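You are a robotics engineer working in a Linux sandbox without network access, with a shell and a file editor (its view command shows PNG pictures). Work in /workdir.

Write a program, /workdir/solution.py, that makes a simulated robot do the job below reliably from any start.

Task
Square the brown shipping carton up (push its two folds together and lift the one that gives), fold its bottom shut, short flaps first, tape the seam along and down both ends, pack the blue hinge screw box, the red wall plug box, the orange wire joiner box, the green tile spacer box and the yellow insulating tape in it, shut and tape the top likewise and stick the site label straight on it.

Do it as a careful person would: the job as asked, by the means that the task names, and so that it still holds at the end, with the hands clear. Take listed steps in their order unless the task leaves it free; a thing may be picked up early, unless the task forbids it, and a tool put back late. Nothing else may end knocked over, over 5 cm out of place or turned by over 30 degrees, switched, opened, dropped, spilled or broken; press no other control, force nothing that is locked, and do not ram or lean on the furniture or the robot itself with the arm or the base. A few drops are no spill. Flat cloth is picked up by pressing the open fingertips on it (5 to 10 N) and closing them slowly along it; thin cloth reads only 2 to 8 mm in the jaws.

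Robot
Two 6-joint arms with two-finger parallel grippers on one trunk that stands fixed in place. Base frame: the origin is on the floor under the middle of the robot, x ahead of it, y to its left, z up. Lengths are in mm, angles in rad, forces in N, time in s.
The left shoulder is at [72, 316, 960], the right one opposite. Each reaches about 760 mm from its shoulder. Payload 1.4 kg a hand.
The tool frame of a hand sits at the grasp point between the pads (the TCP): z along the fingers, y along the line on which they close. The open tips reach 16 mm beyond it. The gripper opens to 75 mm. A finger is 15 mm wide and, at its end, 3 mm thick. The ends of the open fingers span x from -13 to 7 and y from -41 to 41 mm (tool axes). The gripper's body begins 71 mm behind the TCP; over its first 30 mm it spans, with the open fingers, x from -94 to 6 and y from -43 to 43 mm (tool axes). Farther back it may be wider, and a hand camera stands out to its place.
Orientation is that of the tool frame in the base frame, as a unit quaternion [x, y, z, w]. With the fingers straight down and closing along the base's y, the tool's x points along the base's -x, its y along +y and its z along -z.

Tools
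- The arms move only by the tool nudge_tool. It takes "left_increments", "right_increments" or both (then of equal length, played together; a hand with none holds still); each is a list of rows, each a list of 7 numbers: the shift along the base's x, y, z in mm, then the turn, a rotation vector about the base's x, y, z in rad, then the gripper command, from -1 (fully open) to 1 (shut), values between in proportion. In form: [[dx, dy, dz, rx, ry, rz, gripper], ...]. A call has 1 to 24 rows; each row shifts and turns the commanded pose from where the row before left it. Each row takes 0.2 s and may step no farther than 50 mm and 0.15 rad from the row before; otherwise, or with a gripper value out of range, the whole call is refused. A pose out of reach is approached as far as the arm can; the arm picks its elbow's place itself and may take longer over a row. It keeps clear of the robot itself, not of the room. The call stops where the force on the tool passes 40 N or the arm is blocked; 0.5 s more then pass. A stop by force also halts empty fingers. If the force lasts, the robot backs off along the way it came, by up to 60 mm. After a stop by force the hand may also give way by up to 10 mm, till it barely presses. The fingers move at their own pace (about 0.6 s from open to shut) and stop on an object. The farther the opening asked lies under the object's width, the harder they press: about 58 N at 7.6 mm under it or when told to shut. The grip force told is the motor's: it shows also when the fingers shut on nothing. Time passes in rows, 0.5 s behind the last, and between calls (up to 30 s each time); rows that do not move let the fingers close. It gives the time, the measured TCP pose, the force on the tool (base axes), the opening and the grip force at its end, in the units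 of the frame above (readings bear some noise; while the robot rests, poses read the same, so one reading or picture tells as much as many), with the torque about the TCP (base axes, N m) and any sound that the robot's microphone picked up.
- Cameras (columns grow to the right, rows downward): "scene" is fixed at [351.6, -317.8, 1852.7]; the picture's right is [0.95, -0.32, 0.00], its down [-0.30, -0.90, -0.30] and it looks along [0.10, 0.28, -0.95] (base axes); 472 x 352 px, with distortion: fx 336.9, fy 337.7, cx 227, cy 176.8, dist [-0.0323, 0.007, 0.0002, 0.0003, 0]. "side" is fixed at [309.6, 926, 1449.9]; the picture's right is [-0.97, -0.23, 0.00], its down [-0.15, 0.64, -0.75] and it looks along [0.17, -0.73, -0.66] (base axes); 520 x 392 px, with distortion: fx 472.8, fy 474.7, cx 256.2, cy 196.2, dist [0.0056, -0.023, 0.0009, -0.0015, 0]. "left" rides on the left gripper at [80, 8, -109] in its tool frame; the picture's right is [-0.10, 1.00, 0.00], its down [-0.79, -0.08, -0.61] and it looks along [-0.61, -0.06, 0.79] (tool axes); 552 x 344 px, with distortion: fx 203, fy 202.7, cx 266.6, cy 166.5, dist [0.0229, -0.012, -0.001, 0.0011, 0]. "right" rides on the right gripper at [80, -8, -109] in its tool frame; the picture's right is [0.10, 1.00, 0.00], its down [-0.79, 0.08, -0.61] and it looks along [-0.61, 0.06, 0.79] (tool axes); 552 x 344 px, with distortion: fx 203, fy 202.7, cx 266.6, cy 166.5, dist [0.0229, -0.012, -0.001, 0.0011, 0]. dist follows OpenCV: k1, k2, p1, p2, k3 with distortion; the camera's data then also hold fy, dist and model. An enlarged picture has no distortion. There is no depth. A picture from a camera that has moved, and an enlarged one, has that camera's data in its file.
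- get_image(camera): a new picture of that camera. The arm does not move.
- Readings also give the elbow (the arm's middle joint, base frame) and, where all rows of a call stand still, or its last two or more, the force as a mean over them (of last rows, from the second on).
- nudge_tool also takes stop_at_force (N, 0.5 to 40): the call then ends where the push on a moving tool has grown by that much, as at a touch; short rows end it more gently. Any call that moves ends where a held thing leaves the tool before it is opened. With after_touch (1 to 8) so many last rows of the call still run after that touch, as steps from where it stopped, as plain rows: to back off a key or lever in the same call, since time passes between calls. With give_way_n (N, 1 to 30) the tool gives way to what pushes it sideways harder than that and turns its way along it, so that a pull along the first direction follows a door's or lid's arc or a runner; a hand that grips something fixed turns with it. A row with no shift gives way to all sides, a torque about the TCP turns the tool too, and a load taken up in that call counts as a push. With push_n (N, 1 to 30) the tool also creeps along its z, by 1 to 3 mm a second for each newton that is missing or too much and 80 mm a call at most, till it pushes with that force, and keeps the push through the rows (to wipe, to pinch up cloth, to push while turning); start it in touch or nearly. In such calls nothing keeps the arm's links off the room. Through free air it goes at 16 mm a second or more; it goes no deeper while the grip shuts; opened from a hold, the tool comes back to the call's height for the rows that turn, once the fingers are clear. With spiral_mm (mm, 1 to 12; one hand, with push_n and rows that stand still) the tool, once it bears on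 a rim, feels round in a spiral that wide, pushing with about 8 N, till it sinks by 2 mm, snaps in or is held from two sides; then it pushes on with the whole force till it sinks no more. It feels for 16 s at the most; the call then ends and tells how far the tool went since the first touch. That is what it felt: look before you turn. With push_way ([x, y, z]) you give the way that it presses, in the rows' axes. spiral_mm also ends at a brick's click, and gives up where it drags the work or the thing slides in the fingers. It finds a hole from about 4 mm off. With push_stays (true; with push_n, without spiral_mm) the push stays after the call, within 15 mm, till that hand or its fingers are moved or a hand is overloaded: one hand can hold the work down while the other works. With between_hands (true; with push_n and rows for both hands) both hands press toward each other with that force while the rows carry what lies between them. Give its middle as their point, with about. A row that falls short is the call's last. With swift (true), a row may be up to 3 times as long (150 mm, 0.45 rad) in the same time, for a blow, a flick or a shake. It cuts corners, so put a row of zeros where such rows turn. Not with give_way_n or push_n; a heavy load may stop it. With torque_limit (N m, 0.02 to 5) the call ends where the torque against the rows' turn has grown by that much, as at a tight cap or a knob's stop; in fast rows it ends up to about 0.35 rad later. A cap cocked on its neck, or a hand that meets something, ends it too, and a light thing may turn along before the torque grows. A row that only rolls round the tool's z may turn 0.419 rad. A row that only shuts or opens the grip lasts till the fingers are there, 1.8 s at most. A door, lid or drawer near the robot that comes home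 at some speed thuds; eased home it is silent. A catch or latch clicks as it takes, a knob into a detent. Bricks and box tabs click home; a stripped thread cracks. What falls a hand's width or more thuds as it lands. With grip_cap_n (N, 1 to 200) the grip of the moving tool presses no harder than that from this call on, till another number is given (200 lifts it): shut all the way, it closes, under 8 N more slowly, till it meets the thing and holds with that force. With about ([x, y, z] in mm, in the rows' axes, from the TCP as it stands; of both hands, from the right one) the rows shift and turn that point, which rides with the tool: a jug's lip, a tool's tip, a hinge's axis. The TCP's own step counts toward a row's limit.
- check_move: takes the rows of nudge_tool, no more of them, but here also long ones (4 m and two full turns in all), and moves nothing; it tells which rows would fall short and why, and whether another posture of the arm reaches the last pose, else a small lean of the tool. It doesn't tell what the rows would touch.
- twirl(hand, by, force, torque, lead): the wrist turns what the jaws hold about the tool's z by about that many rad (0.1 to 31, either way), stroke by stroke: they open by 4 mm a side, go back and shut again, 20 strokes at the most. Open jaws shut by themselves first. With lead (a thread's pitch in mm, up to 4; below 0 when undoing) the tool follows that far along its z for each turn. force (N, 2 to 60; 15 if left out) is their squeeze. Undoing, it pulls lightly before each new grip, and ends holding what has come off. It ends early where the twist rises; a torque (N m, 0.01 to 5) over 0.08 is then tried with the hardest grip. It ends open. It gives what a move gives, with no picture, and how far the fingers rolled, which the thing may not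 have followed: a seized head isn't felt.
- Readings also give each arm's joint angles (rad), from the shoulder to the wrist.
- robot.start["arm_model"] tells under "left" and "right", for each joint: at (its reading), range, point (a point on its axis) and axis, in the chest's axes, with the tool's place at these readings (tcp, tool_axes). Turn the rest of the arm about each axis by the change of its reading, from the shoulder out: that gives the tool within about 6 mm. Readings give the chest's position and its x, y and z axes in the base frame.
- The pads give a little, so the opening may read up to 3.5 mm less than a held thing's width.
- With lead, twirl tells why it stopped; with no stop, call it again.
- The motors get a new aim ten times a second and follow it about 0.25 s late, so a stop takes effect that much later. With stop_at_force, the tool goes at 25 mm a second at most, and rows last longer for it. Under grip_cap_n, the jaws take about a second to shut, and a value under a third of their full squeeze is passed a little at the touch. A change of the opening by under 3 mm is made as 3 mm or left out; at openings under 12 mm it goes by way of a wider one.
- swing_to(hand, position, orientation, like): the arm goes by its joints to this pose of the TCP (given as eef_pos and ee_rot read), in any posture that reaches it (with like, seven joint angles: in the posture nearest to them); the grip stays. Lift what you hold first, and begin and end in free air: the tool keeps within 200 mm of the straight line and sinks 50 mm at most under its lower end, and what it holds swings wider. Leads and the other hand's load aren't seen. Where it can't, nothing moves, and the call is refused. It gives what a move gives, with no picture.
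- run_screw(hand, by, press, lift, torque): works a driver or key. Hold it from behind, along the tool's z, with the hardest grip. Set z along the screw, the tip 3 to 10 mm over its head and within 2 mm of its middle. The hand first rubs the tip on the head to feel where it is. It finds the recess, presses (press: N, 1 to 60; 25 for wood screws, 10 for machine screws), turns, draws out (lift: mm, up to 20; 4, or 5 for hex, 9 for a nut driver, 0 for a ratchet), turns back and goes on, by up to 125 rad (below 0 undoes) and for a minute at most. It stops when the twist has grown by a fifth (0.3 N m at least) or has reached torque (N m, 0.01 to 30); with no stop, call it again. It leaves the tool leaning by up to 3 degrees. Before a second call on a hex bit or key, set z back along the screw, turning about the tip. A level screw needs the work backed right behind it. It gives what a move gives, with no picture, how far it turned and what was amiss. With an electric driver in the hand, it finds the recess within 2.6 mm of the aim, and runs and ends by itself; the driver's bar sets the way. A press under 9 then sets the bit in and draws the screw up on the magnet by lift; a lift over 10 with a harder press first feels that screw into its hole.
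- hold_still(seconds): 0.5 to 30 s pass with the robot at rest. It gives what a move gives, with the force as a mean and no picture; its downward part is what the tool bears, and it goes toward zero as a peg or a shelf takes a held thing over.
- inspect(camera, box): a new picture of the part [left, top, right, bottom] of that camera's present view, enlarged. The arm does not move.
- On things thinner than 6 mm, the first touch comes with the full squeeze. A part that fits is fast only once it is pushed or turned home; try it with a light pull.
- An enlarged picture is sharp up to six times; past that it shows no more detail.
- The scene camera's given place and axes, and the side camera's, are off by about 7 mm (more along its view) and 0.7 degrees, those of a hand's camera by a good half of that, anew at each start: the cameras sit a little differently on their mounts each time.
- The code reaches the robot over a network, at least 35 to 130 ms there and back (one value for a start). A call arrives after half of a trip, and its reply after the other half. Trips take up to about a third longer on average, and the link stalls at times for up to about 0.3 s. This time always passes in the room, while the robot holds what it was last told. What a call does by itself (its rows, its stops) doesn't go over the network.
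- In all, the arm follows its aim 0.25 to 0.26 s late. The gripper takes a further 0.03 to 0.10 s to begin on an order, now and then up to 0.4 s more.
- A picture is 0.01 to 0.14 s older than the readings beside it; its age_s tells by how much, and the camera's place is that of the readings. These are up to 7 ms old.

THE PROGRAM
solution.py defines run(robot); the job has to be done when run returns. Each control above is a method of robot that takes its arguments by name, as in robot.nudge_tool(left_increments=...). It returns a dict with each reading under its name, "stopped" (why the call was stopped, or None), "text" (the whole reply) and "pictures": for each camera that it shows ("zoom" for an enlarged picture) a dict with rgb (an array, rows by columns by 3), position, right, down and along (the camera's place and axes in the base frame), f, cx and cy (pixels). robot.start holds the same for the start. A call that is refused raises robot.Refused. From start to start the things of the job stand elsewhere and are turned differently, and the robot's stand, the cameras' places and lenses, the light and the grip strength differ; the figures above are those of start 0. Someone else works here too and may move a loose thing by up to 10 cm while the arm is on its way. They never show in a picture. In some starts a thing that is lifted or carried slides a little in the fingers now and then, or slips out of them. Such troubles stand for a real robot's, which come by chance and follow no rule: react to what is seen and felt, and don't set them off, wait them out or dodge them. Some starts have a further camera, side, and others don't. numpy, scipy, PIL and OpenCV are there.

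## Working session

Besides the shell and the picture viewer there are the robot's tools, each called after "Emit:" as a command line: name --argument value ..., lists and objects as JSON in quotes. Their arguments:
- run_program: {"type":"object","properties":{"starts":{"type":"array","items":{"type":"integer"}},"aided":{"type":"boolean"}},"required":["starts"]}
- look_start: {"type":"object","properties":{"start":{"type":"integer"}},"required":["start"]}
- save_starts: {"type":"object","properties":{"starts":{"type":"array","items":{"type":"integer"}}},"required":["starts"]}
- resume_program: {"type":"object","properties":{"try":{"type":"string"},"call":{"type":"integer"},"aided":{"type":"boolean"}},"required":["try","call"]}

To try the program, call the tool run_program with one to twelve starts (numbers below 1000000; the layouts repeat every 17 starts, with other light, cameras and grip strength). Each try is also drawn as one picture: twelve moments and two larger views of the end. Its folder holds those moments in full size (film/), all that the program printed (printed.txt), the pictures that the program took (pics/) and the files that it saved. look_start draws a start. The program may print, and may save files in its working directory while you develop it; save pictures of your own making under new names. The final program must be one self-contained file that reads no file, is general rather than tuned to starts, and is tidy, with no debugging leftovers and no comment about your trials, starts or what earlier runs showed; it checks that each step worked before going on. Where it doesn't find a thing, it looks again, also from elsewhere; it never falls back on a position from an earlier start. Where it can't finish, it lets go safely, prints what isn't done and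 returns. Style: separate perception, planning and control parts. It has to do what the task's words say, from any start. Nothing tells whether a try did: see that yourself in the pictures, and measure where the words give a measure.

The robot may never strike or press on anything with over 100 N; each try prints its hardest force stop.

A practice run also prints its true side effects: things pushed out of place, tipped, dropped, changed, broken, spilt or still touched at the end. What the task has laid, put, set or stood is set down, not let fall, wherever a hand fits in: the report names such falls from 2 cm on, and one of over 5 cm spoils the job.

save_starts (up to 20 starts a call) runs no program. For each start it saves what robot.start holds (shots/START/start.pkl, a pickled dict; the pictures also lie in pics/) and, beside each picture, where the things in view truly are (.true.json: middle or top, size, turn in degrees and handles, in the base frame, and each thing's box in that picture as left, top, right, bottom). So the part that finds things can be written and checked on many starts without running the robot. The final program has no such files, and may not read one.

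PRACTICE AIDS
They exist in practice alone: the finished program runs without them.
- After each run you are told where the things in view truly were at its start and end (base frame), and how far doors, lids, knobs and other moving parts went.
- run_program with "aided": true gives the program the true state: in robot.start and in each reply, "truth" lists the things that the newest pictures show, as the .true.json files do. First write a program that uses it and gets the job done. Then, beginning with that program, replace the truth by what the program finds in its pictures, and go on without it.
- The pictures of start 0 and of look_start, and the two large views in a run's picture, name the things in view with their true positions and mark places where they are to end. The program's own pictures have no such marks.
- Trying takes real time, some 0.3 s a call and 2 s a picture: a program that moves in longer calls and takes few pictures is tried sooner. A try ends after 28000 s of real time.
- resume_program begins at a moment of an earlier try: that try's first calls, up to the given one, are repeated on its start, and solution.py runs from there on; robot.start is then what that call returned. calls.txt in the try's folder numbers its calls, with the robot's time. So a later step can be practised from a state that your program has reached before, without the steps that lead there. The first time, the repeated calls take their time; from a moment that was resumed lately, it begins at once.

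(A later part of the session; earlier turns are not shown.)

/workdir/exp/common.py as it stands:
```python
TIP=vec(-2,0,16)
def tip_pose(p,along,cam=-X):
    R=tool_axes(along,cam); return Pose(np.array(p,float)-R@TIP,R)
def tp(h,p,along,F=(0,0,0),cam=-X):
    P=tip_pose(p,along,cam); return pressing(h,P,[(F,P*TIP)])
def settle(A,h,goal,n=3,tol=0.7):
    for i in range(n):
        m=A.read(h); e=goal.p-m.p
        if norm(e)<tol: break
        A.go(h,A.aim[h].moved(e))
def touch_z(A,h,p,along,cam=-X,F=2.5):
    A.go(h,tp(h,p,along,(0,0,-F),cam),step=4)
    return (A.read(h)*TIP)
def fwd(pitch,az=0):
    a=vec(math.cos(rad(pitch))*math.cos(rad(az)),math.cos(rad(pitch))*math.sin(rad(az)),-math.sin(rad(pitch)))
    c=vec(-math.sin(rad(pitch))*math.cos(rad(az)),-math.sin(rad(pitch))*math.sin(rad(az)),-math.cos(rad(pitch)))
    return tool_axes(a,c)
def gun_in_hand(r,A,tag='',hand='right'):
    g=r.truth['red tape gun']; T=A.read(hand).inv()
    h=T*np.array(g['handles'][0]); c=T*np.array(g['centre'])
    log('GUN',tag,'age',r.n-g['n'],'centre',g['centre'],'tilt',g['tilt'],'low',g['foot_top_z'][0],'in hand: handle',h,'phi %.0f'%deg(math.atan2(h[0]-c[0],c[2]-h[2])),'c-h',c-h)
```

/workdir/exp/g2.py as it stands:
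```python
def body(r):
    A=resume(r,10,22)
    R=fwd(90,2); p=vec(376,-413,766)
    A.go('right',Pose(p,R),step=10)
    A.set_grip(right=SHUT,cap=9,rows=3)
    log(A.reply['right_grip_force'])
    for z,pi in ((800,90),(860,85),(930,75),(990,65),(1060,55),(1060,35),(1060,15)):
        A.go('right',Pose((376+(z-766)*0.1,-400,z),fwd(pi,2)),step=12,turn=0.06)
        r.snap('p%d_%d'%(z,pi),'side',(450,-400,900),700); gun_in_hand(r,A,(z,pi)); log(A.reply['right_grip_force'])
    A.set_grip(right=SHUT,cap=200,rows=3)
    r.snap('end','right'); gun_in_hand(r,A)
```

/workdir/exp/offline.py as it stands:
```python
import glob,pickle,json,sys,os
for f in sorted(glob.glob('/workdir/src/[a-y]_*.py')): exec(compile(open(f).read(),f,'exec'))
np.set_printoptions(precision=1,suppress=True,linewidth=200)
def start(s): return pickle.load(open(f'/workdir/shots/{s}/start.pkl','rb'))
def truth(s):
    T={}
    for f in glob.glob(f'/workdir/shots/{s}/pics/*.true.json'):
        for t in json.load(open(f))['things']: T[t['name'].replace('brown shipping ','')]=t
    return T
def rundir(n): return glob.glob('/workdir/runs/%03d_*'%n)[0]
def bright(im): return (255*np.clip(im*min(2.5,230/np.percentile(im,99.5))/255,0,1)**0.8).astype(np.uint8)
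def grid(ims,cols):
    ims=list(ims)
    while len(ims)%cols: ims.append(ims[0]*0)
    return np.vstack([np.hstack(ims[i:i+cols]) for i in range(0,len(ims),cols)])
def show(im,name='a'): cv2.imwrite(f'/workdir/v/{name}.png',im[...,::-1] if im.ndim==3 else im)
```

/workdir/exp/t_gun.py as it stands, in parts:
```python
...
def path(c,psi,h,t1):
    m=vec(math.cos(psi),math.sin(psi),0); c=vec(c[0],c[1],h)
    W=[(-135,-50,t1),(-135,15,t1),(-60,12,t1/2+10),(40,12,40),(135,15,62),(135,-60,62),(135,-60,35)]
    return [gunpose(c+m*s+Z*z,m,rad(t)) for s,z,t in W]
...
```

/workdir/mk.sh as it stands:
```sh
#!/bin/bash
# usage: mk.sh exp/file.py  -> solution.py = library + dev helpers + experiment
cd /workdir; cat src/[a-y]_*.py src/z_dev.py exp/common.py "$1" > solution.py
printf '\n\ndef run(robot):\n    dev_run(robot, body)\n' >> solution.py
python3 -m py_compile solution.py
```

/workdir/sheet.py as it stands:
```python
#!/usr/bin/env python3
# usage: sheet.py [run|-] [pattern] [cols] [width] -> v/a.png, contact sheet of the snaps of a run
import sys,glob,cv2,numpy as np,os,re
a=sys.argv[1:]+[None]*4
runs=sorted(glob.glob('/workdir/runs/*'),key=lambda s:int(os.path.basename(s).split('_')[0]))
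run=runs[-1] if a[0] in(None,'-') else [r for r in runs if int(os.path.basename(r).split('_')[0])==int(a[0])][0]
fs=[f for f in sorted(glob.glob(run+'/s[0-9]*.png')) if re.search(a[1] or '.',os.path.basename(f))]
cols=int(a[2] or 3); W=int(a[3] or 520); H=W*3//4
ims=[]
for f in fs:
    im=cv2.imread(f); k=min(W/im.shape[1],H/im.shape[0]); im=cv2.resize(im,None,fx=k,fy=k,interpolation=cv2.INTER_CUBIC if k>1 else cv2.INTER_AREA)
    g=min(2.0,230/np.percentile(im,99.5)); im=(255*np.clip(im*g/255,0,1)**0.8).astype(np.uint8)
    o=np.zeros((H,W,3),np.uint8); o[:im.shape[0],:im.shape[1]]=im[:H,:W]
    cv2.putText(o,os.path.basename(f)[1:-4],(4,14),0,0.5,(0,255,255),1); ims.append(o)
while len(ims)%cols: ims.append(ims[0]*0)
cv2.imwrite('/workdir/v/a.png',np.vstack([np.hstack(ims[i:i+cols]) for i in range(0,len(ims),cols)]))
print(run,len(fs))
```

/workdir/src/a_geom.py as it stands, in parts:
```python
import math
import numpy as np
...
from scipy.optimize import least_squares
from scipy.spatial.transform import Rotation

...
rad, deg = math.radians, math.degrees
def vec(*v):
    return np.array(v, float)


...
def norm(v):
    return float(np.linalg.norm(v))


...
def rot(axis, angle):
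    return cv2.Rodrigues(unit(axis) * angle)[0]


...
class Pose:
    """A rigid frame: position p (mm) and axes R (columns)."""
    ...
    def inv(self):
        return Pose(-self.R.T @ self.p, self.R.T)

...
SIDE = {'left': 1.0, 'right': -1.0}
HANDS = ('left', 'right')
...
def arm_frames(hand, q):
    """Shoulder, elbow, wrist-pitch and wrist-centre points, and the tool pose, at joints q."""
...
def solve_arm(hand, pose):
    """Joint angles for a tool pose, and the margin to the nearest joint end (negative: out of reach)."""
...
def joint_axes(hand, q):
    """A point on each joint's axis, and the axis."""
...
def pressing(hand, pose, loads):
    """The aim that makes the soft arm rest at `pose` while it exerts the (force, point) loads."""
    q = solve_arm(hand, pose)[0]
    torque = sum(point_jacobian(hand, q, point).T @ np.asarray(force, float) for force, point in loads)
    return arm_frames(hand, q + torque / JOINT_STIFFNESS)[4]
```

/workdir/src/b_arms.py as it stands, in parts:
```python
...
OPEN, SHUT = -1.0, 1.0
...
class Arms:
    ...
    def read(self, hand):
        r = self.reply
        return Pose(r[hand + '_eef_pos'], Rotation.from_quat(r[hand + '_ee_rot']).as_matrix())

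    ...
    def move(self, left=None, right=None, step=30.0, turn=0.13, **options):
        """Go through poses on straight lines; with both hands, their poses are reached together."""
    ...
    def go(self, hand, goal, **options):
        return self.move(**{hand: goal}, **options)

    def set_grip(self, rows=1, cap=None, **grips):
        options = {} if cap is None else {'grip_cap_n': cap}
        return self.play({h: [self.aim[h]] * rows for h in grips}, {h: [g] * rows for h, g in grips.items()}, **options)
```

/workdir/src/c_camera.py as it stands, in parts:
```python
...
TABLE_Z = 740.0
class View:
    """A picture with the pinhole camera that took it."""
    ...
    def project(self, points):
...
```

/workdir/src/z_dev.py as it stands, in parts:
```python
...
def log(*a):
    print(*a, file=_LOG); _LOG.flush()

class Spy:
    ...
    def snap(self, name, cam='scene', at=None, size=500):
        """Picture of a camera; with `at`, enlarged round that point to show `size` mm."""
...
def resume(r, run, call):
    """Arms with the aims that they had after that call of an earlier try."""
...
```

View /workdir/v/a.png

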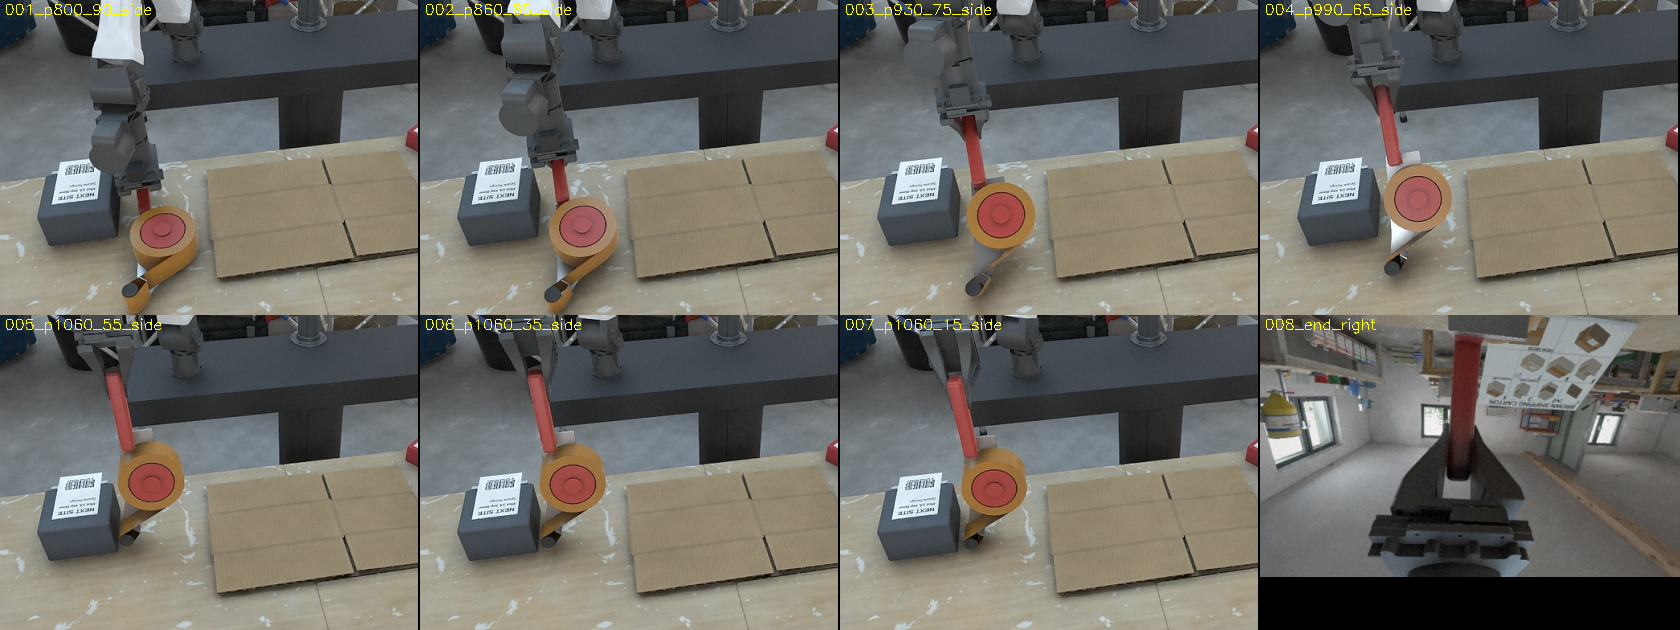

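```bash
cd /workdir
cat >> exp/common.py <<'E'
ROLLER=vec(235,-33,0); GCOM=vec(115,15,0)
def held(phi,h):
    F=vec(-math.sin(rad(phi)),0,math.cos(rad(phi))); return Pose(h,np.column_stack([F,Y,np.cross(F,Y)]))
def gunpose(p,m,tau):
    tau=rad(tau); F=-Z*math.cos(tau)-m*math.sin(tau); Rr=m*math.cos(tau)-Z*math.sin(tau)
    R=np.column_stack([F,-Rr,np.cross(F,-Rr)]); return Pose(np.array(p,float)-R@ROLLER,R)
def gun_aim(H,p,m,tau,F=(0,0,0)):
    G=gunpose(p,m,tau); return pressing('right',G*H.inv(),[(Z*3.9,G*GCOM),(F,G*ROLLER)])
E
cat > exp/g3.py <<'E'
def body(r):
    A=resume(r,11,40)
    H=held(-61,(21.6,0.5,21.6)); m=-Y
    def g(p,tau,F=(0,0,0),tag=None,step=15):
        A.go('right',gun_aim(H,p,m,tau,F),step=step,turn=0.06)
        log('   roller',A.read('right')*H*ROLLER,'torque',np.array(A.reply['right_torque'])*1000)
        if tag: r.snap(tag,'side',p,350); gun_in_hand(r,A,tag)
    A.set_grip(left=SHUT)
    aL=(0.5,-0.5,-1)
    A.move(left=[tip_pose((400,100,850),aL),tip_pose((400,100,765),aL)])
    A.go('left',tp('left',(400,100,753),aL,(0,0,-8)),step=5)
    g((470,-380,830),0,step=25); g((470,-20,800),0,step=25); g((470,-20,775),0,tag='above')
    g((470,-20,765),0,(0,0,-2),tag='p2',step=4)
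    g((470,-60,765),0,(0,0,-2),tag='m2',step=8)
    g((470,-60,765),0,(0,0,-8),step=4)
    g((470,-120,765),0,(0,-2,-8),tag='m8',step=8)
    g((470,-170,765),20,(0,-2,-8),tag='m8t',step=8)
    g((470,-200,800),20,(0,-2,0),tag='up',step=8)
    g((470,-230,765),10,(0,-2,-6),tag='down',step=8)
    for t in (-20,-35,-50): g((470,-230,765),t,(0,-1,-6),tag='t%d'%t,step=12)
    g((470,-240,810),-30,tag='off',step=8)
E
./mk.sh exp/g3.py
```

```text
(no output)
```

Emit:
resume_program --try "011_start8" --call 40 --aided true

```text
start 8: the program ran to its end; ended at 97 s after 29 calls; force stops 0; side effects: px carton left bottom is still touched; px gun is still touched; picture: runs/012_start8/film.png
truly, at the start (base frame, mm): brown shipping carton middle [470.0, 0.0, 742.0], turned -90.0 degrees; blue hinge screw box middle [334.0, 324.0, 759.0], turned 128.0 degrees; brown shipping carton inside top [425.0, 0.0, 828.0], turned -90.0 degrees; red wall plug box middle [338.0, 191.0, 760.0], turned 36.0 degrees; orange wire joiner box middle [647.0, 234.0, 758.0], turned 154.0 degrees; green tile spacer box middle [455.0, 246.0, 757.0], turned -9.0 degrees; yellow insulating tape middle [480.0, 332.0, 749.0], turned 23.0 degrees; site label middle [390.0, -515.0, 815.0], turned -90.0 degrees; brown shipping carton back bottom flap middle [376.0, -170.0, 752.0], turned to 0.0 degrees (shut 90.0, open 0.0); brown shipping carton front bottom flap middle [376.0, 0.0, 742.0], turned to 0.0 degrees (shut 90.0, open 0.0); brown shipping carton back wall middle [470.0, -170.0, 752.0], turned to 178.0 degrees (shut 90.0, open 0.0); brown shipping carton left bottom flap middle [380.0, 35.0, 749.0], turned to 0.0 degrees (shut 90.0, open 0.0); brown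 shipping carton left wall middle [470.0, 35.0, 749.0], turned to 2.0 degrees (shut 90.0, open 0.0); brown shipping carton back top flap middle [564.0, -170.0, 752.0], turned to 0.0 degrees (shut 90.0, open 0.0); brown shipping carton right top flap middle [560.0, -205.0, 745.0], turned to -0.0 degrees (shut 90.0, open 0.0); brown shipping carton left top flap middle [560.0, 35.0, 749.0], turned to 0.0 degrees (shut 90.0, open 0.0)
truly, at the end (base frame, mm): brown shipping carton middle [470.0, 0.0, 742.0], turned -90.0 degrees; blue hinge screw box middle [334.0, 324.0, 759.0], turned 128.0 degrees; brown shipping carton inside top [426.0, 0.0, 828.0], turned -90.0 degrees; red wall plug box middle [338.0, 191.0, 760.0], turned 36.0 degrees; orange wire joiner box middle [647.0, 234.0, 758.0], turned 154.0 degrees; green tile spacer box middle [455.0, 246.0, 757.0], turned -9.0 degrees; yellow insulating tape middle [480.0, 332.0, 749.0], turned 23.0 degrees; site label middle [390.0, -515.0, 815.0], turned -90.0 degrees; brown shipping carton left bottom flap middle [380.0, 35.0, 748.0], turned to 0.3 degrees (shut 90.0, open 0.0); brown shipping carton front bottom flap middle [376.0, 0.0, 742.0], turned to -0.0 degrees (shut 90.0, open 0.0); brown shipping carton left wall middle [470.0, 35.0, 749.0], turned to 2.0 degrees (shut 90.0, open 0.0); red tape gun middle [481.0, -137.0, 902.0], turned -88.0 degrees; brown shipping carton left top flap middle [560.0, 35.0, 749.0], turned to 0.0 degrees (shut 90.0, open 0.0); brown shipping carton front top flap middle [564.0, -1.0, 742.0], turned to 0.0 degrees (shut 90.0, open 0.0); brown shipping carton back wall middle [470.0, -170.0, 752.0], turned to 178.0 degrees (shut 90.0, open 0.0); brown shipping carton back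 bottom flap middle [376.0, -170.0, 752.0], turned to 0.0 degrees (shut 90.0, open 0.0)
truly, parts that move: brown shipping carton back bottom flap turns from 90 (shut) to 0 (open) degrees: 0 at the start, 0 to 0 on the way, 0 at the end; brown shipping carton front bottom flap turns from 90 (shut) to 0 (open) degrees: 0 at the start, 0 to 0 on the way, -0 at the end; brown shipping carton back wall turns from 90 (shut) to 0 (open) degrees: 178 at the start, 178 to 178 on the way, 178 at the end; brown shipping carton left bottom flap turns from 90 (shut) to 0 (open) degrees: 0 at the start, 0 to 0.3 on the way, 0.3 at the end; brown shipping carton left wall turns from 90 (shut) to 0 (open) degrees: 2 at the start, 2 to 2 on the way, 2 at the end; brown shipping carton back top flap turns from 90 (shut) to 0 (open) degrees: 0 at the start, 0 to 0 on the way, 0 at the end; brown shipping carton right top flap turns from 90 (shut) to 0 (open) degrees: -0 at the start, -0 to -0 on the way, -0 at the end; brown shipping carton left top flap turns from 90 (shut) to 0 (open) degrees: 0 at the start, 0 to 0 on the way, 0 at the end
```

```bash
cd /workdir && ./lg | cut -c1-260 | sed 's/L \[.*w0.0 R/R/'; ./sheet.py - . 4 450
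```

```text
 #41 t51 nudge R [403. -402.8 1020.7] F[0.9 -0.3 -3.5] w21.8 stops so far: 1
 #42 t53 nudge R [402.9 -402.8 1020.6] F[0.1 -1.2 -3.3] w21.8 stops so far: 1
 #43 t56 nudge R [402.9 -402.8 1020.5] F[0.4 -0.1 -4.6] w21.8 stops so far: 1
 #44 t58 nudge R [467. -353.7 1087.8] F[-2.1 0.8 -5.4] w21.8 stops so far: 1
 roller [485.2 -388.1 824.2] torque [-60. 0. 40.]
 #45 t62 nudge R [468.1 7.1 1058.2] F[-2.6 -2.7 -6.2] w21.8 stops so far: 1
 roller [484.6 -25.2 794.2] torque [30. 20. -20.]
 #46 t63 nudge R [466.7 7.4 1035. ] F[1.3 1.8 -2.7] w21.8 stops so far: 1
 roller [482.8 -26.3 771.1] torque [-70. 120. -10.]
GUN above age 0 centre [482.0, 11.0, 911.0] tilt 88 low 752.0 in hand: handle [20.1 -5.3 24.3] phi -61 c-h [83. 9.4 46.3]
 #49 t65 nudge R [467.4 8.5 1025.7] F[0.4 0.2 -0.3] w21.8 stops so far: 1
 roller [482.7 -26.1 761.9] torque [-190. 150. 0.]
GUN p2 age 0 centre [483.0, 11.0, 902.0] tilt 88 low 743.0 in hand: handle [19.7 -5.2 24.5] phi -61 c-h [82.8 8.8 46.5]
 #51 t67 nudge R [470.1 -27.8 1025.9] F[1.3 1.7 -0.8] w21.8 stops so far: 1
 roller [487.9 -60.3 762. ] torque [-100. 60. 10.]
GUN m2 age 0 centre [486.0, -22.0, 903.0] tilt 88 low 744.0 in hand: handle [20.4 -4.1 23.7] phi -61 c-h [82.1 10. 46. ]
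 #53 t70 nudge R [468.2 -28.8 1023.8] F[0.7 1.2 4.7] w21.8 stops so far: 1
 roller [486. -61.3 759.9] torque [-410. -10. -10.]
 #54 t73 nudge R [463.5 -113.2 1012.8] F[2.5 1.9 3.3] w21.8 stops so far: 1
 roller [468.7 -183.6 755.8] torque [-520. -200. 60.]
GUN m8 age 0 centre [474.0, -125.0, 893.0] tilt 90 low 729.0 in hand: handle [17.1 -3.9 21.9] phi -61 c-h [82.4 9.7 46.4]
 #56 t77 nudge R [474.3 -250.1 1027.8] F[0.3 0.9 3.8] w21.8 stops so far: 1
 roller [502.2 -218. 764.7] torque [80. -290. -20.]
GUN m8t age 0 centre [493.0, -210.0, 915.0] tilt 85 low 750.0 in hand: handle [18.1 -0.8 21.2] phi -61 c-h [82.6 12.6 45.1]
 #58 t81 nudge R [470.1 -279.6 1047.5] F[-0.3 0.5 -5.6] w21.8 stops so far: 1
 roller [487.1 -239.9 784.5] torque [-200. 10. -10.]
GUN up age 0 centre [483.0, -238.0, 931.0] tilt 89 low 767.0 in hand: handle [22.1 -4.1 21.4] phi -61 c-h [82.4 13.1 45.5]
 #60 t84 nudge R [466.9 -264.6 1028.5] F[-0.3 0.2 4.3] w21.8 stops so far: 1
 roller [485.2 -272.6 762.8] torque [-110. 250. -20.]
GUN down age 0 centre [481.0, -243.0, 909.0] tilt 88 low 752.0 in hand: handle [19.1 -1.6 20.9] phi -61 c-h [83. 12.2 45.5]
 #62 t87 nudge R [463. -125.2 982.6] F[-1. -2. -0.5] w21.8 stops so far: 1
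 roller [468.4 -257.8 751.5] torque [-410. -100. 90.]
GUN t-20 age 0 centre [474.0, -167.0, 869.0] tilt 91 low 703.0 in hand: handle [17.2 -4.8 23.6] phi -61 c-h [82.5 10.4 45.8]
 #64 t90 nudge R [465.4 -62.5 945.3] F[0. 1.2 -1.6] w21.8 stops so far: 1
 roller [474.7 -241. 747.6] torque [-320. -40. -60.]
GUN t-35 age 0 centre [480.0, -128.0, 842.0] tilt 91 low 684.0 in hand: handle [17.8 -4.3 25.3] phi -61 c-h [82.2 10. 46.4]
 #66 t92 nudge R [467.6 -10.6 919. ] F[-2.6 -2. 5.8] w21.8 stops so far: 1
 roller [485.2 -230.6 769.6] torque [-530. 400. -170.]
GUN t-50 age 0 centre [485.0, -97.0, 837.0] tilt 89 low 696.0 in hand: handle [15.5 -3.8 24.1] phi -62 c-h [83.2 8.9 44.7]
 #68 t97 nudge R [467.4 -84.7 1011.3] F[1.9 2.1 -4.6] w21.8 stops so far: 1
 roller [483.6 -248.8 802. ] torque [200. 30. -70.]
GUN off age 0 centre [481.0, -137.0, 902.0] tilt 90 low 741.0 in hand: handle [17.3 1. 22. ] phi -62 c-h [83.7 10.6 45.3]
/workdir/runs/012_start8 11
```

View /workdir/v/a.png

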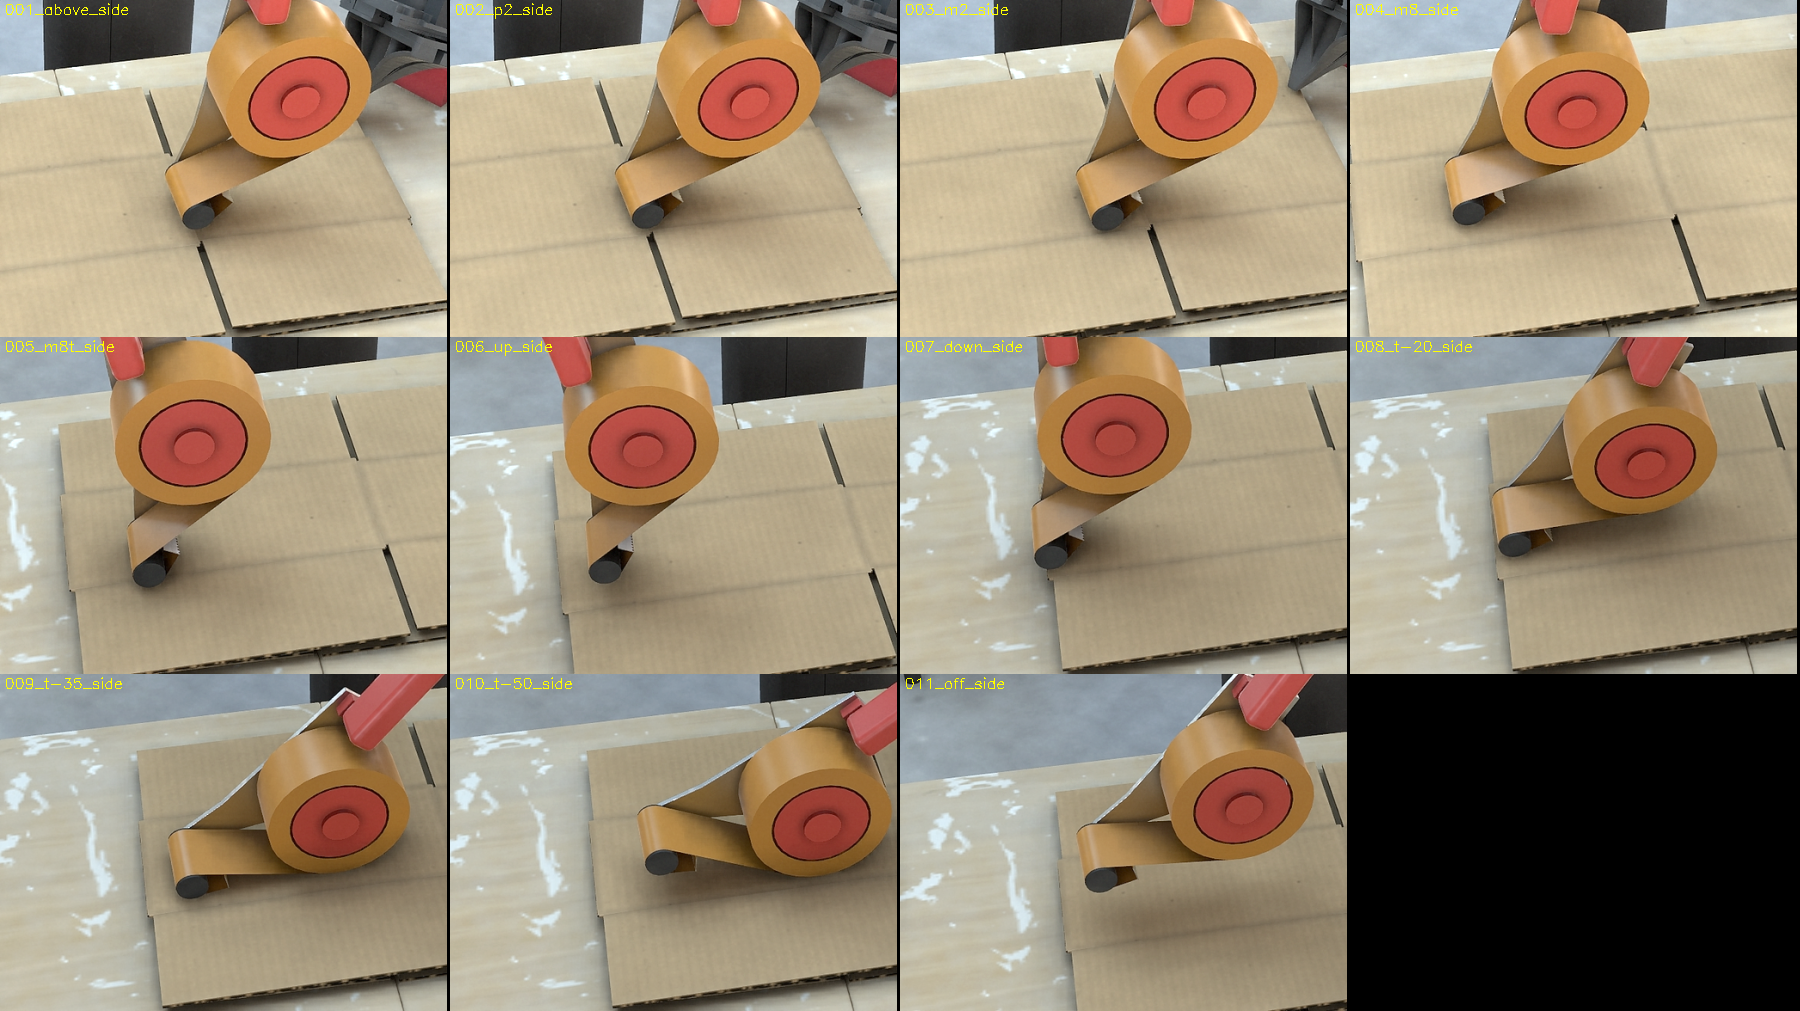

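```bash
cd /workdir
python3 - <<'E'
exec(open('exp/offline.py').read())
p,rd,T=pickle.load(open(sorted(glob.glob(rundir(9)+'/s003*.pkl'))[0],'rb'))
for k,t in sorted(T.items()):
    if 'carton' in k: print(k,t['n'],{a:b for a,b in t.items() if a in('centre','top','pivot','now','axis','yaw')})
E
cat > src/d_clear.py <<'E'


# ======================================================================================
# Planning: clearance between the arms and the room
# ======================================================================================
class Box:
    """An obstacle: a box of the given size round a pose."""

    def __init__(self, pose, size):
        self.pose, self.half = pose, np.array(size, float) / 2

    def distance(self, points):
        d = np.abs((points - self.pose.p) @ self.pose.R) - self.half
        return np.linalg.norm(np.maximum(d, 0), axis=-1) + np.minimum(d.max(-1), 0)


def beads(a, b, radius, gap):
    """Balls (x, y, z, radius) along a line."""
    a, b = np.asarray(a, float), np.asarray(b, float)
    t = np.linspace(0, 1, max(2, math.ceil(norm(b - a) / gap) + 1))[:, None]
    return np.column_stack([a + t * (b - a), np.full(len(t), float(radius))])


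@functools.lru_cache(maxsize=None)
def hand_balls(width):
    """Balls that outline the hand in its tool frame, at an opening in mm."""
    parts = []
    for s in (-1, 1):
        inner, outer = s * (width / 2 + 1.5), s * (width / 2 + 25)
        for tip, root in (((4, inner, 14), (4, inner, -68)), ((4, inner, 14), (4, outer, -60)),
                          ((-9, inner, 14), (-25, inner, -22)), ((-25, inner, -22), (-88, inner, -66)),
                          ((-9, inner, 14), (-40, outer, -62)), ((4, outer, -62), (-88, outer, -66))):
            parts.append(beads(tip, root, 1.5, 9))
        parts += [beads((-4, s * 33, -84), (-84, s * 33, -84), 12, 16)]
    parts += [beads((x, -17, -84), (x, 17, -84), 12, 17) for x in (-4, -84)]
    parts += [beads((-44, 0, -110), (-44, 0, -166), 33, 20), beads((0, 0, -125), (80, 0, -115), 7, 12),
              beads((80, -8, -112), (80, 8, -112), 17, 16)]
    return np.vstack(parts)


def link_balls(hand, q):
    shoulder, elbow, pitch, wrist, _ = arm_frames(hand, q)
    return np.vstack([beads(shoulder + 0.3 * (elbow - shoulder), elbow, 42, 45), beads(elbow, pitch, 42, 40),
                      beads(pitch, wrist, 42, 40)])


def placed(balls, pose):
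    return np.column_stack([pose * balls[:, :3], balls[:, 3]])


def clearance(balls, boxes):
    return min((float((b.distance(balls[:, :3]) - balls[:, 3]).min()) for b in boxes), default=999.0)


def gap_between(a, b):
    return float((cdist(a[:, :3], b[:, :3]) - a[:, 3:] - b[:, 3]).min())


TABLE = Box(Pose((600, 0, TABLE_Z - 50)), (900, 2000, 100))
TRUNK = [Box(Pose((60, 0, 870)), (160, 800, 100)), Box(Pose((40, 0, 1100)), (100, 100, 500))]
E
sed -i 's/^import math$/import functools\nimport math/; s/^from scipy.spatial.transform import Rotation/from scipy.spatial.distance import cdist\nfrom scipy.spatial.transform import Rotation/' src/a_geom.py
cat >> exp/offline.py <<'E'
def snaps(n,pat=''):
    return [pickle.load(open(f,'rb')) for f in sorted(glob.glob(rundir(n)+'/s[0-9]*%s*.pkl'%pat))]
def rpose(rd,h): return Pose(rd[h+'_eef_pos'],Rotation.from_quat(rd[h+'_ee_rot']).as_matrix())
def draw_balls(im,v,B,k=1,col=(0,255,0)):
    uv=v.project(B[:,:3]); d=(v.pose.inv()*B[:,:3])[:,2]
    for (a,b),dd,r in zip(uv,d,B[:,3]):
        if dd>10: cv2.circle(im,(int((a+.5)*k),int((b+.5)*k)),max(1,int(k*r*v.K[0,0]/dd)),col,1)
E
python3 - <<'E'
exec(open('/workdir/exp/offline.py').read())
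ims=[]
for p,rd,T in [snaps(11)[0],snaps(10,'lift_side')[0],snaps(9)[0],snaps(9)[2]]:
    v=View(p); k=800/v.size[0]; im=cv2.resize(bright(v.rgb),(800,600),interpolation=cv2.INTER_CUBIC)
    for h in HANDS:
        P=rpose(rd,h); q=solve_arm(h,P)[0]
        draw_balls(im,v,placed(hand_balls(round(rd[h+'_grip_width'])),P),k); draw_balls(im,v,link_balls(h,q),k,(255,255,0))
    ims.append(im)
show(grid(ims,2))
E
```

```text
carton 55 {'centre': [477.0, 8.0, 742.0], 'yaw': -89.0}
carton back bottom flap 55 {'centre': [383.0, 9.0, 915.0], 'axis': [0.02, -1.0, 0.0], 'pivot': [426.0, 9.0, 915.0], 'now': -0.1}
carton back top flap 51 {'centre': [571.0, 16.0, 915.0], 'axis': [-0.02, 1.0, 0.0], 'pivot': [527.0, 15.0, 915.0], 'now': 0.0}
carton back wall 55 {'centre': [477.0, 10.0, 915.0], 'axis': [-1.0, -0.02, 0.0], 'pivot': [479.0, -110.0, 913.0], 'now': 89.4}
carton front bottom flap 55 {'centre': [383.0, 7.0, 742.0], 'axis': [-0.02, 1.0, 0.0], 'pivot': [426.0, 8.0, 742.0], 'now': -0.0}
carton front top flap 49 {'centre': [571.0, 10.0, 742.0], 'axis': [0.02, -1.0, 0.0], 'pivot': [528.0, 9.0, 742.0], 'now': 0.0}
carton inside 55 {'top': [432.0, 8.0, 829.0], 'yaw': -89.0}
carton left bottom flap 55 {'centre': [385.0, 129.0, 829.0], 'axis': [0.0, 0.01, 1.0], 'pivot': [428.0, 130.0, 829.0], 'now': 1.3}
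carton left wall 52 {'centre': [475.0, 131.0, 829.0], 'axis': [-1.0, -0.02, 0.0], 'pivot': [475.0, 130.0, 914.0], 'now': 90.6}
carton right bottom flap 55 {'centre': [389.0, -114.0, 829.0], 'axis': [0.0, -0.01, -1.0], 'pivot': [432.0, -113.0, 829.0], 'now': 0.0}
carton right top flap 55 {'centre': [569.0, -111.0, 829.0], 'axis': [0.0, 0.01, 1.0], 'pivot': [525.0, -112.0, 829.0], 'now': 0.0}
carton right wall 55 {'centre': [479.0, -113.0, 829.0], 'axis': [-1.0, -0.02, 0.0], 'pivot': [479.0, -112.0, 743.0], 'now': 90.6}
```

View /workdir/v/a.png

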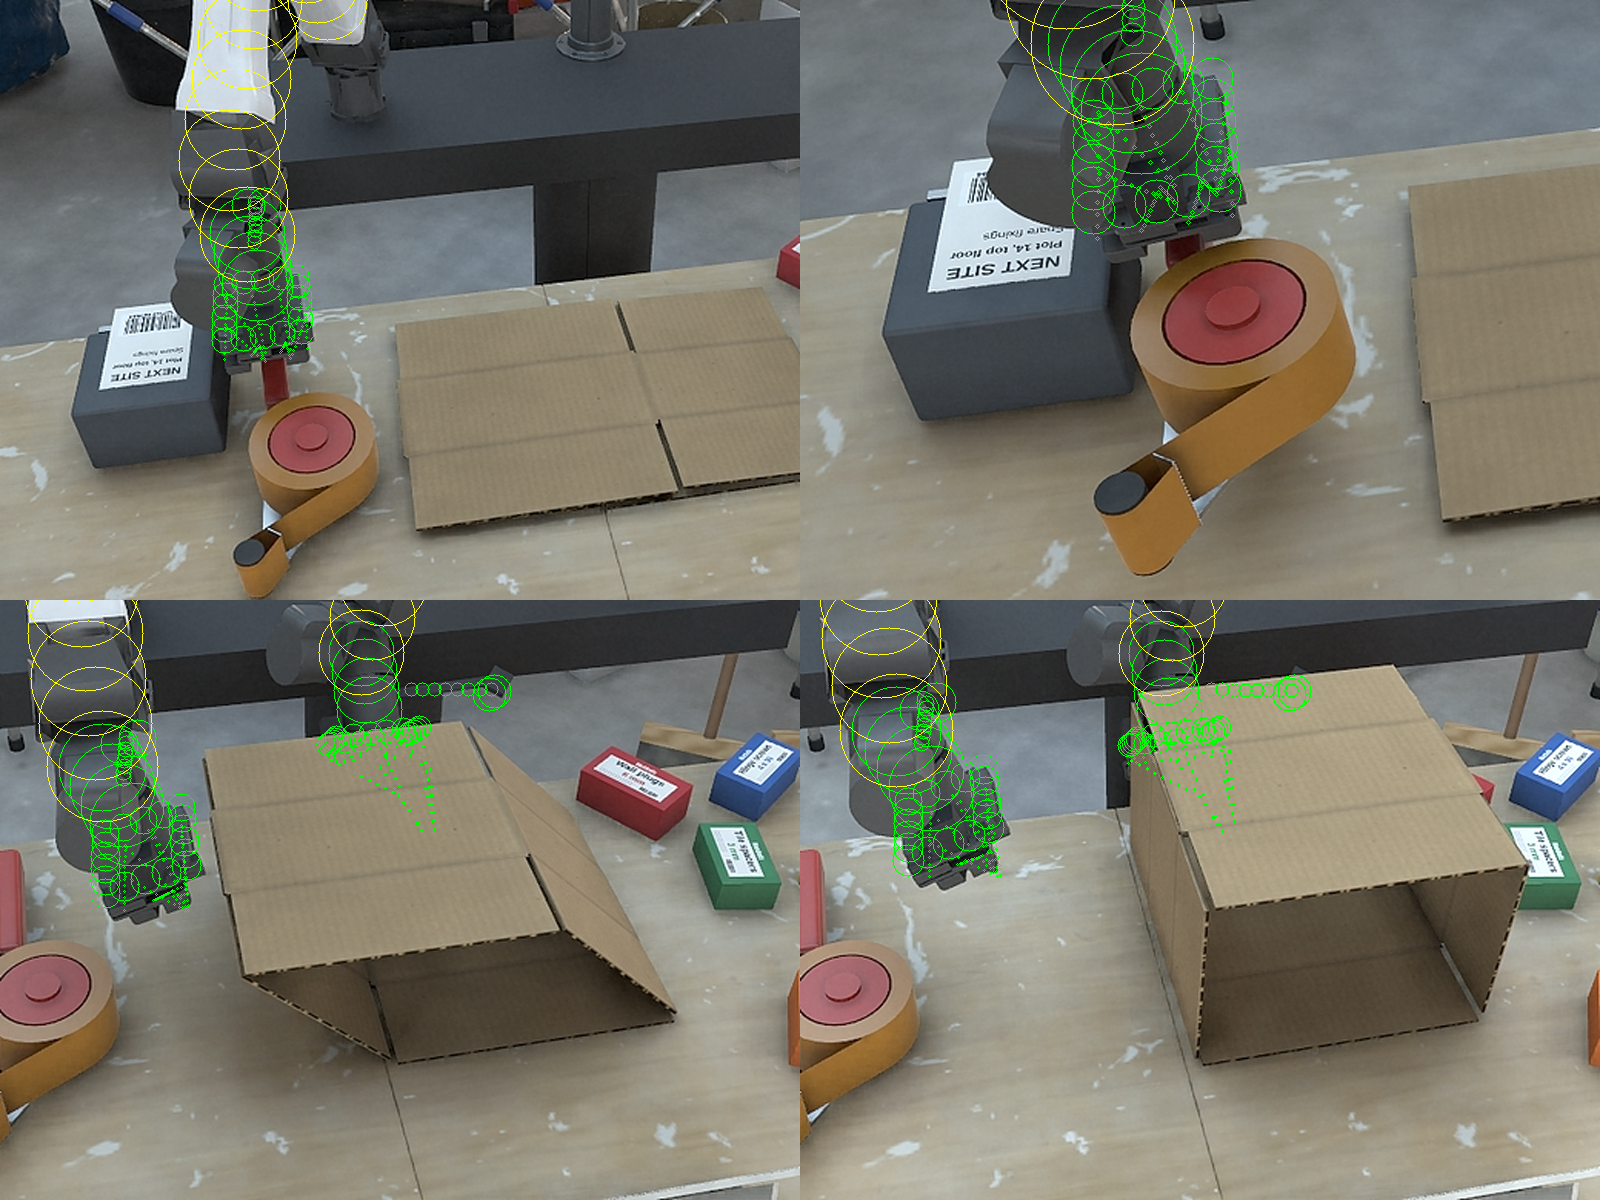

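```bash
cd /workdir && python3 - <<'E'
s=open('src/d_clear.py').read()
s=s.replace("""beads((0, 0, -125), (80, 0, -115), 7, 12),
              beads((80, -8, -112), (80, 8, -112), 17, 16)]""","""beads((0, 0, -135), (80, 0, -130), 8, 12),
              beads((88, -8, -124), (88, 8, -124), 20, 16)]""")
s=s.replace("""    return np.vstack([beads(shoulder + 0.3 * (elbow - shoulder), elbow, 42, 45), beads(elbow, pitch, 42, 40),
                      beads(pitch, wrist, 42, 40)])""","""    motor = wrist + 55 * SIDE[hand] * joint_axes(hand, q)[1][4]
    return np.vstack([beads(shoulder + 0.3 * (elbow - shoulder), elbow, 42, 45), beads(elbow, pitch, 40, 40),
                      beads(pitch, motor, 38, 35), beads(wrist, motor, 34, 30)])""")
open('src/d_clear.py','w').write(s)
E
cat > src/e_model.py <<'E'


# ======================================================================================
# The things of the job
# ======================================================================================
CARD = 3.5                            # thickness of the board
HALF_L, HALF_W = 121.75, 86.75        # from the carton's middle to the mid-planes of its walls
LONG_HINGE, SHORT_HINGE = 51.0, 47.0  # from the carton's middle to the flap creases
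FLAP = 86.0


def carton_boxes(pose, upper=(0, 0), lower=(0, 0)):
    """Walls and flaps of the squared carton (x along the seam); flap angles are (short, long)."""
    boxes = []
    for out, half, span, hinge, k in ((X, HALF_L, HALF_W, SHORT_HINGE, 0), (Y, HALF_W, HALF_L, LONG_HINGE, 1)):
        for n in (out, -out):
            axes = np.column_stack([n, np.cross(Z, n), Z])
            boxes.append(Box(pose * Pose(n * half, axes), (CARD, 2 * span, 2 * hinge)))
            for up, angle in ((1, upper[k]), (-1, lower[k])):
                R = axes @ rot(Y, -up * angle)
                boxes.append(Box(pose * Pose(n * half + up * hinge * Z + R @ (up * FLAP / 2 * Z), R), (CARD, 2 * span - 8, FLAP)))
    return boxes
E
cat > exp/t_turn.py <<'E'
exec(open('exp/offline.py').read())
import itertools
LOW=[Box(Pose((500,500,760)),(600,700,50)),Box(Pose((500,-600,780)),(600,800,45))]
def sq(hand,C,u0,beta,w=60):
    s=SIDE[hand]; out=s*C.R[:,0]   # carton x points left
    u=C.R@vec(0,math.cos(u0),math.sin(u0)); cam=np.cross(u,-out)
    R=np.column_stack([cam,u,-out])@rot(Y,beta)
    tip=vec(-3+7*np.sign(beta)*min(1,abs(beta)*3),0,16)
    return Pose(C.p+out*(HALF_L+2)-R@tip,R)
def cpose(c,th,lower):
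    R=rot(Y,th)@rot(Z,rad(90))   # th=0: upright
    pts=np.array([[0,y,z] for y in(-88,88) for z in (-53 if lower else -137,137)])
    return Pose((c[0],c[1],740-(pts@R.T)[:,2].min()),R)
def score(hand,P,boxes):
    q,m=solve_arm(hand,P)
    if m<0: return m-0.3
    B=np.vstack([placed(hand_balls(60),P),link_balls(hand,q)])
    sing=1.571-abs(q[4]-1.571)
    return min(m,(clearance(B,LOW+TRUNK))/100,clearance(B[(P.inv()*B[:,:3])[:,2]<-10],boxes)/40, sing-0.05)
def best(hand,c,t0,t1,closed):
    ths=np.linspace(t0,t1,int(abs(t1-t0)/15)+1); Cs=[cpose(c,rad(t),closed) for t in ths]
    bx=[carton_boxes(C,lower=(rad(90),rad(90)) if closed else (0,0)) for C in Cs]
    betas=np.radians(np.arange(-45,46,7.5)); res=[]
    for u0 in range(0,360,15):
        Ps=[[sq(hand,C,rad(u0),b) for b in betas] for C in Cs]
        if any(max(solve_arm(hand,P)[1] for P in row)<0 for row in Ps): continue
        S=np.array([[score(hand,P,b) for P in row] for row,b in zip(Ps,bx)])
        Q=np.array([[solve_arm(hand,P)[0] for P in row] for row in Ps])
        V=S[0].copy(); path=[[j] for j in range(len(betas))]
        for i in range(1,len(Cs)):
            ok=(np.abs(Q[i][:,None]-Q[i-1][None]).max(-1)<0.7)&(np.abs(betas[:,None]-betas[None])<0.3)
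            M=np.where(ok,V[None]+1e-4*S[i-1][None],-9); k=M.argmax(1); V=np.minimum(S[i],M.max(1)); path=[path[k[j]]+[j] for j in range(len(betas))]
        j=V.argmax(); res.append((round(V[j],2),u0,[int(deg(betas[k])) for k in path[j]]))
    return sorted(res,reverse=True)[:2]
for c in ((450,-40),):
  for t0,t1,cl in((90,180,0),(180,360,1),(180,0,1),(180,270,1),(270,360,1),(180,90,1),(90,0,1)):
    for h in HANDS: print(c,t0,t1,h,best(h,c,t0,t1,cl))
E
time python3 exp/t_turn.py
```

```text
(450, -40) 90 180 left [(np.float64(0.18), 30, [37, 22, 22, 22, 22, 22, 22]), (np.float64(0.15), 45, [37, 29, 22, 22, 22, 22, 14])]
(450, -40) 90 180 right [(np.float64(-0.22), 30, [-45, -45, -29, -29, -29, -29, -29]), (np.float64(-0.24), 195, [14, 29, 29, 22, 22, 22, 14])]
(450, -40) 180 360 left [(np.float64(-0.18), 345, [0, 0, 0, 0, 0, 0, 0, -7, -22, -37, -45, -45, -45]), (np.float64(-0.19), 30, [0, 0, 0, 0, -14, -29, -45, -45, -45, -37, -37, -45, -45])]
(450, -40) 180 360 right []
(450, -40) 180 0 left [(np.float64(-0.4), 210, [-29, -29, -29, -29, -29, -37, -37, -22, -7, 0, 0, 0, 0]), (np.float64(-0.4), 180, [-29, -29, -29, -29, -29, -22, -7, 0, 0, 0, 0, 0, 0])]
(450, -40) 180 0 right []
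(450, -40) 180 270 left [(np.float64(0.19), 300, [22, 22, 22, 22, 22, 29, 37]), (np.float64(0.19), 105, [-22, -22, -29, -29, -29, -29, -45])]
(450, -40) 180 270 right [(np.float64(0.18), 105, [22, 29, 29, 22, 22, 29, 37]), (np.float64(0.12), 285, [-45, -37, -29, -29, -29, -29, -45])]
(450, -40) 270 360 left [(np.float64(0.0), 210, [37, 29, 29, 29, 29, 37, 37]), (np.float64(-0.13), 345, [0, -7, -22, -37, -45, -45, -45])]
(450, -40) 270 360 right [(np.float64(-0.08), 30, [37, 37, 37, 37, 37, 37, 45]), (np.float64(-0.24), 210, [-45, -45, -45, -45, -45, -45, -45])]
(450, -40) 180 90 left [(np.float64(0.18), 30, [22, 22, 22, 22, 22, 22, 37]), (np.float64(0.15), 45, [14, 22, 22, 22, 22, 29, 29])]
(450, -40) 180 90 right [(np.float64(-0.22), 30, [-22, -29, -29, -29, -29, -45, -45]), (np.float64(-0.24), 195, [29, 22, 22, 22, 29, 29, 14])]
(450, -40) 90 0 left [(np.float64(-0.05), 135, [22, 29, 29, 29, 29, 37, 37]), (np.float64(-0.07), 120, [37, 29, 29, 29, 37, 37, 45])]
(450, -40) 90 0 right [(np.float64(-0.17), 300, [29, 37, 37, 37, 37, 45, 45]), (np.float64(-0.32), 105, [-45, -37, -45, -45, -45, -45, -37])]
real	0m6.025s
user	0m6.045s
sys	0m0.055s
```

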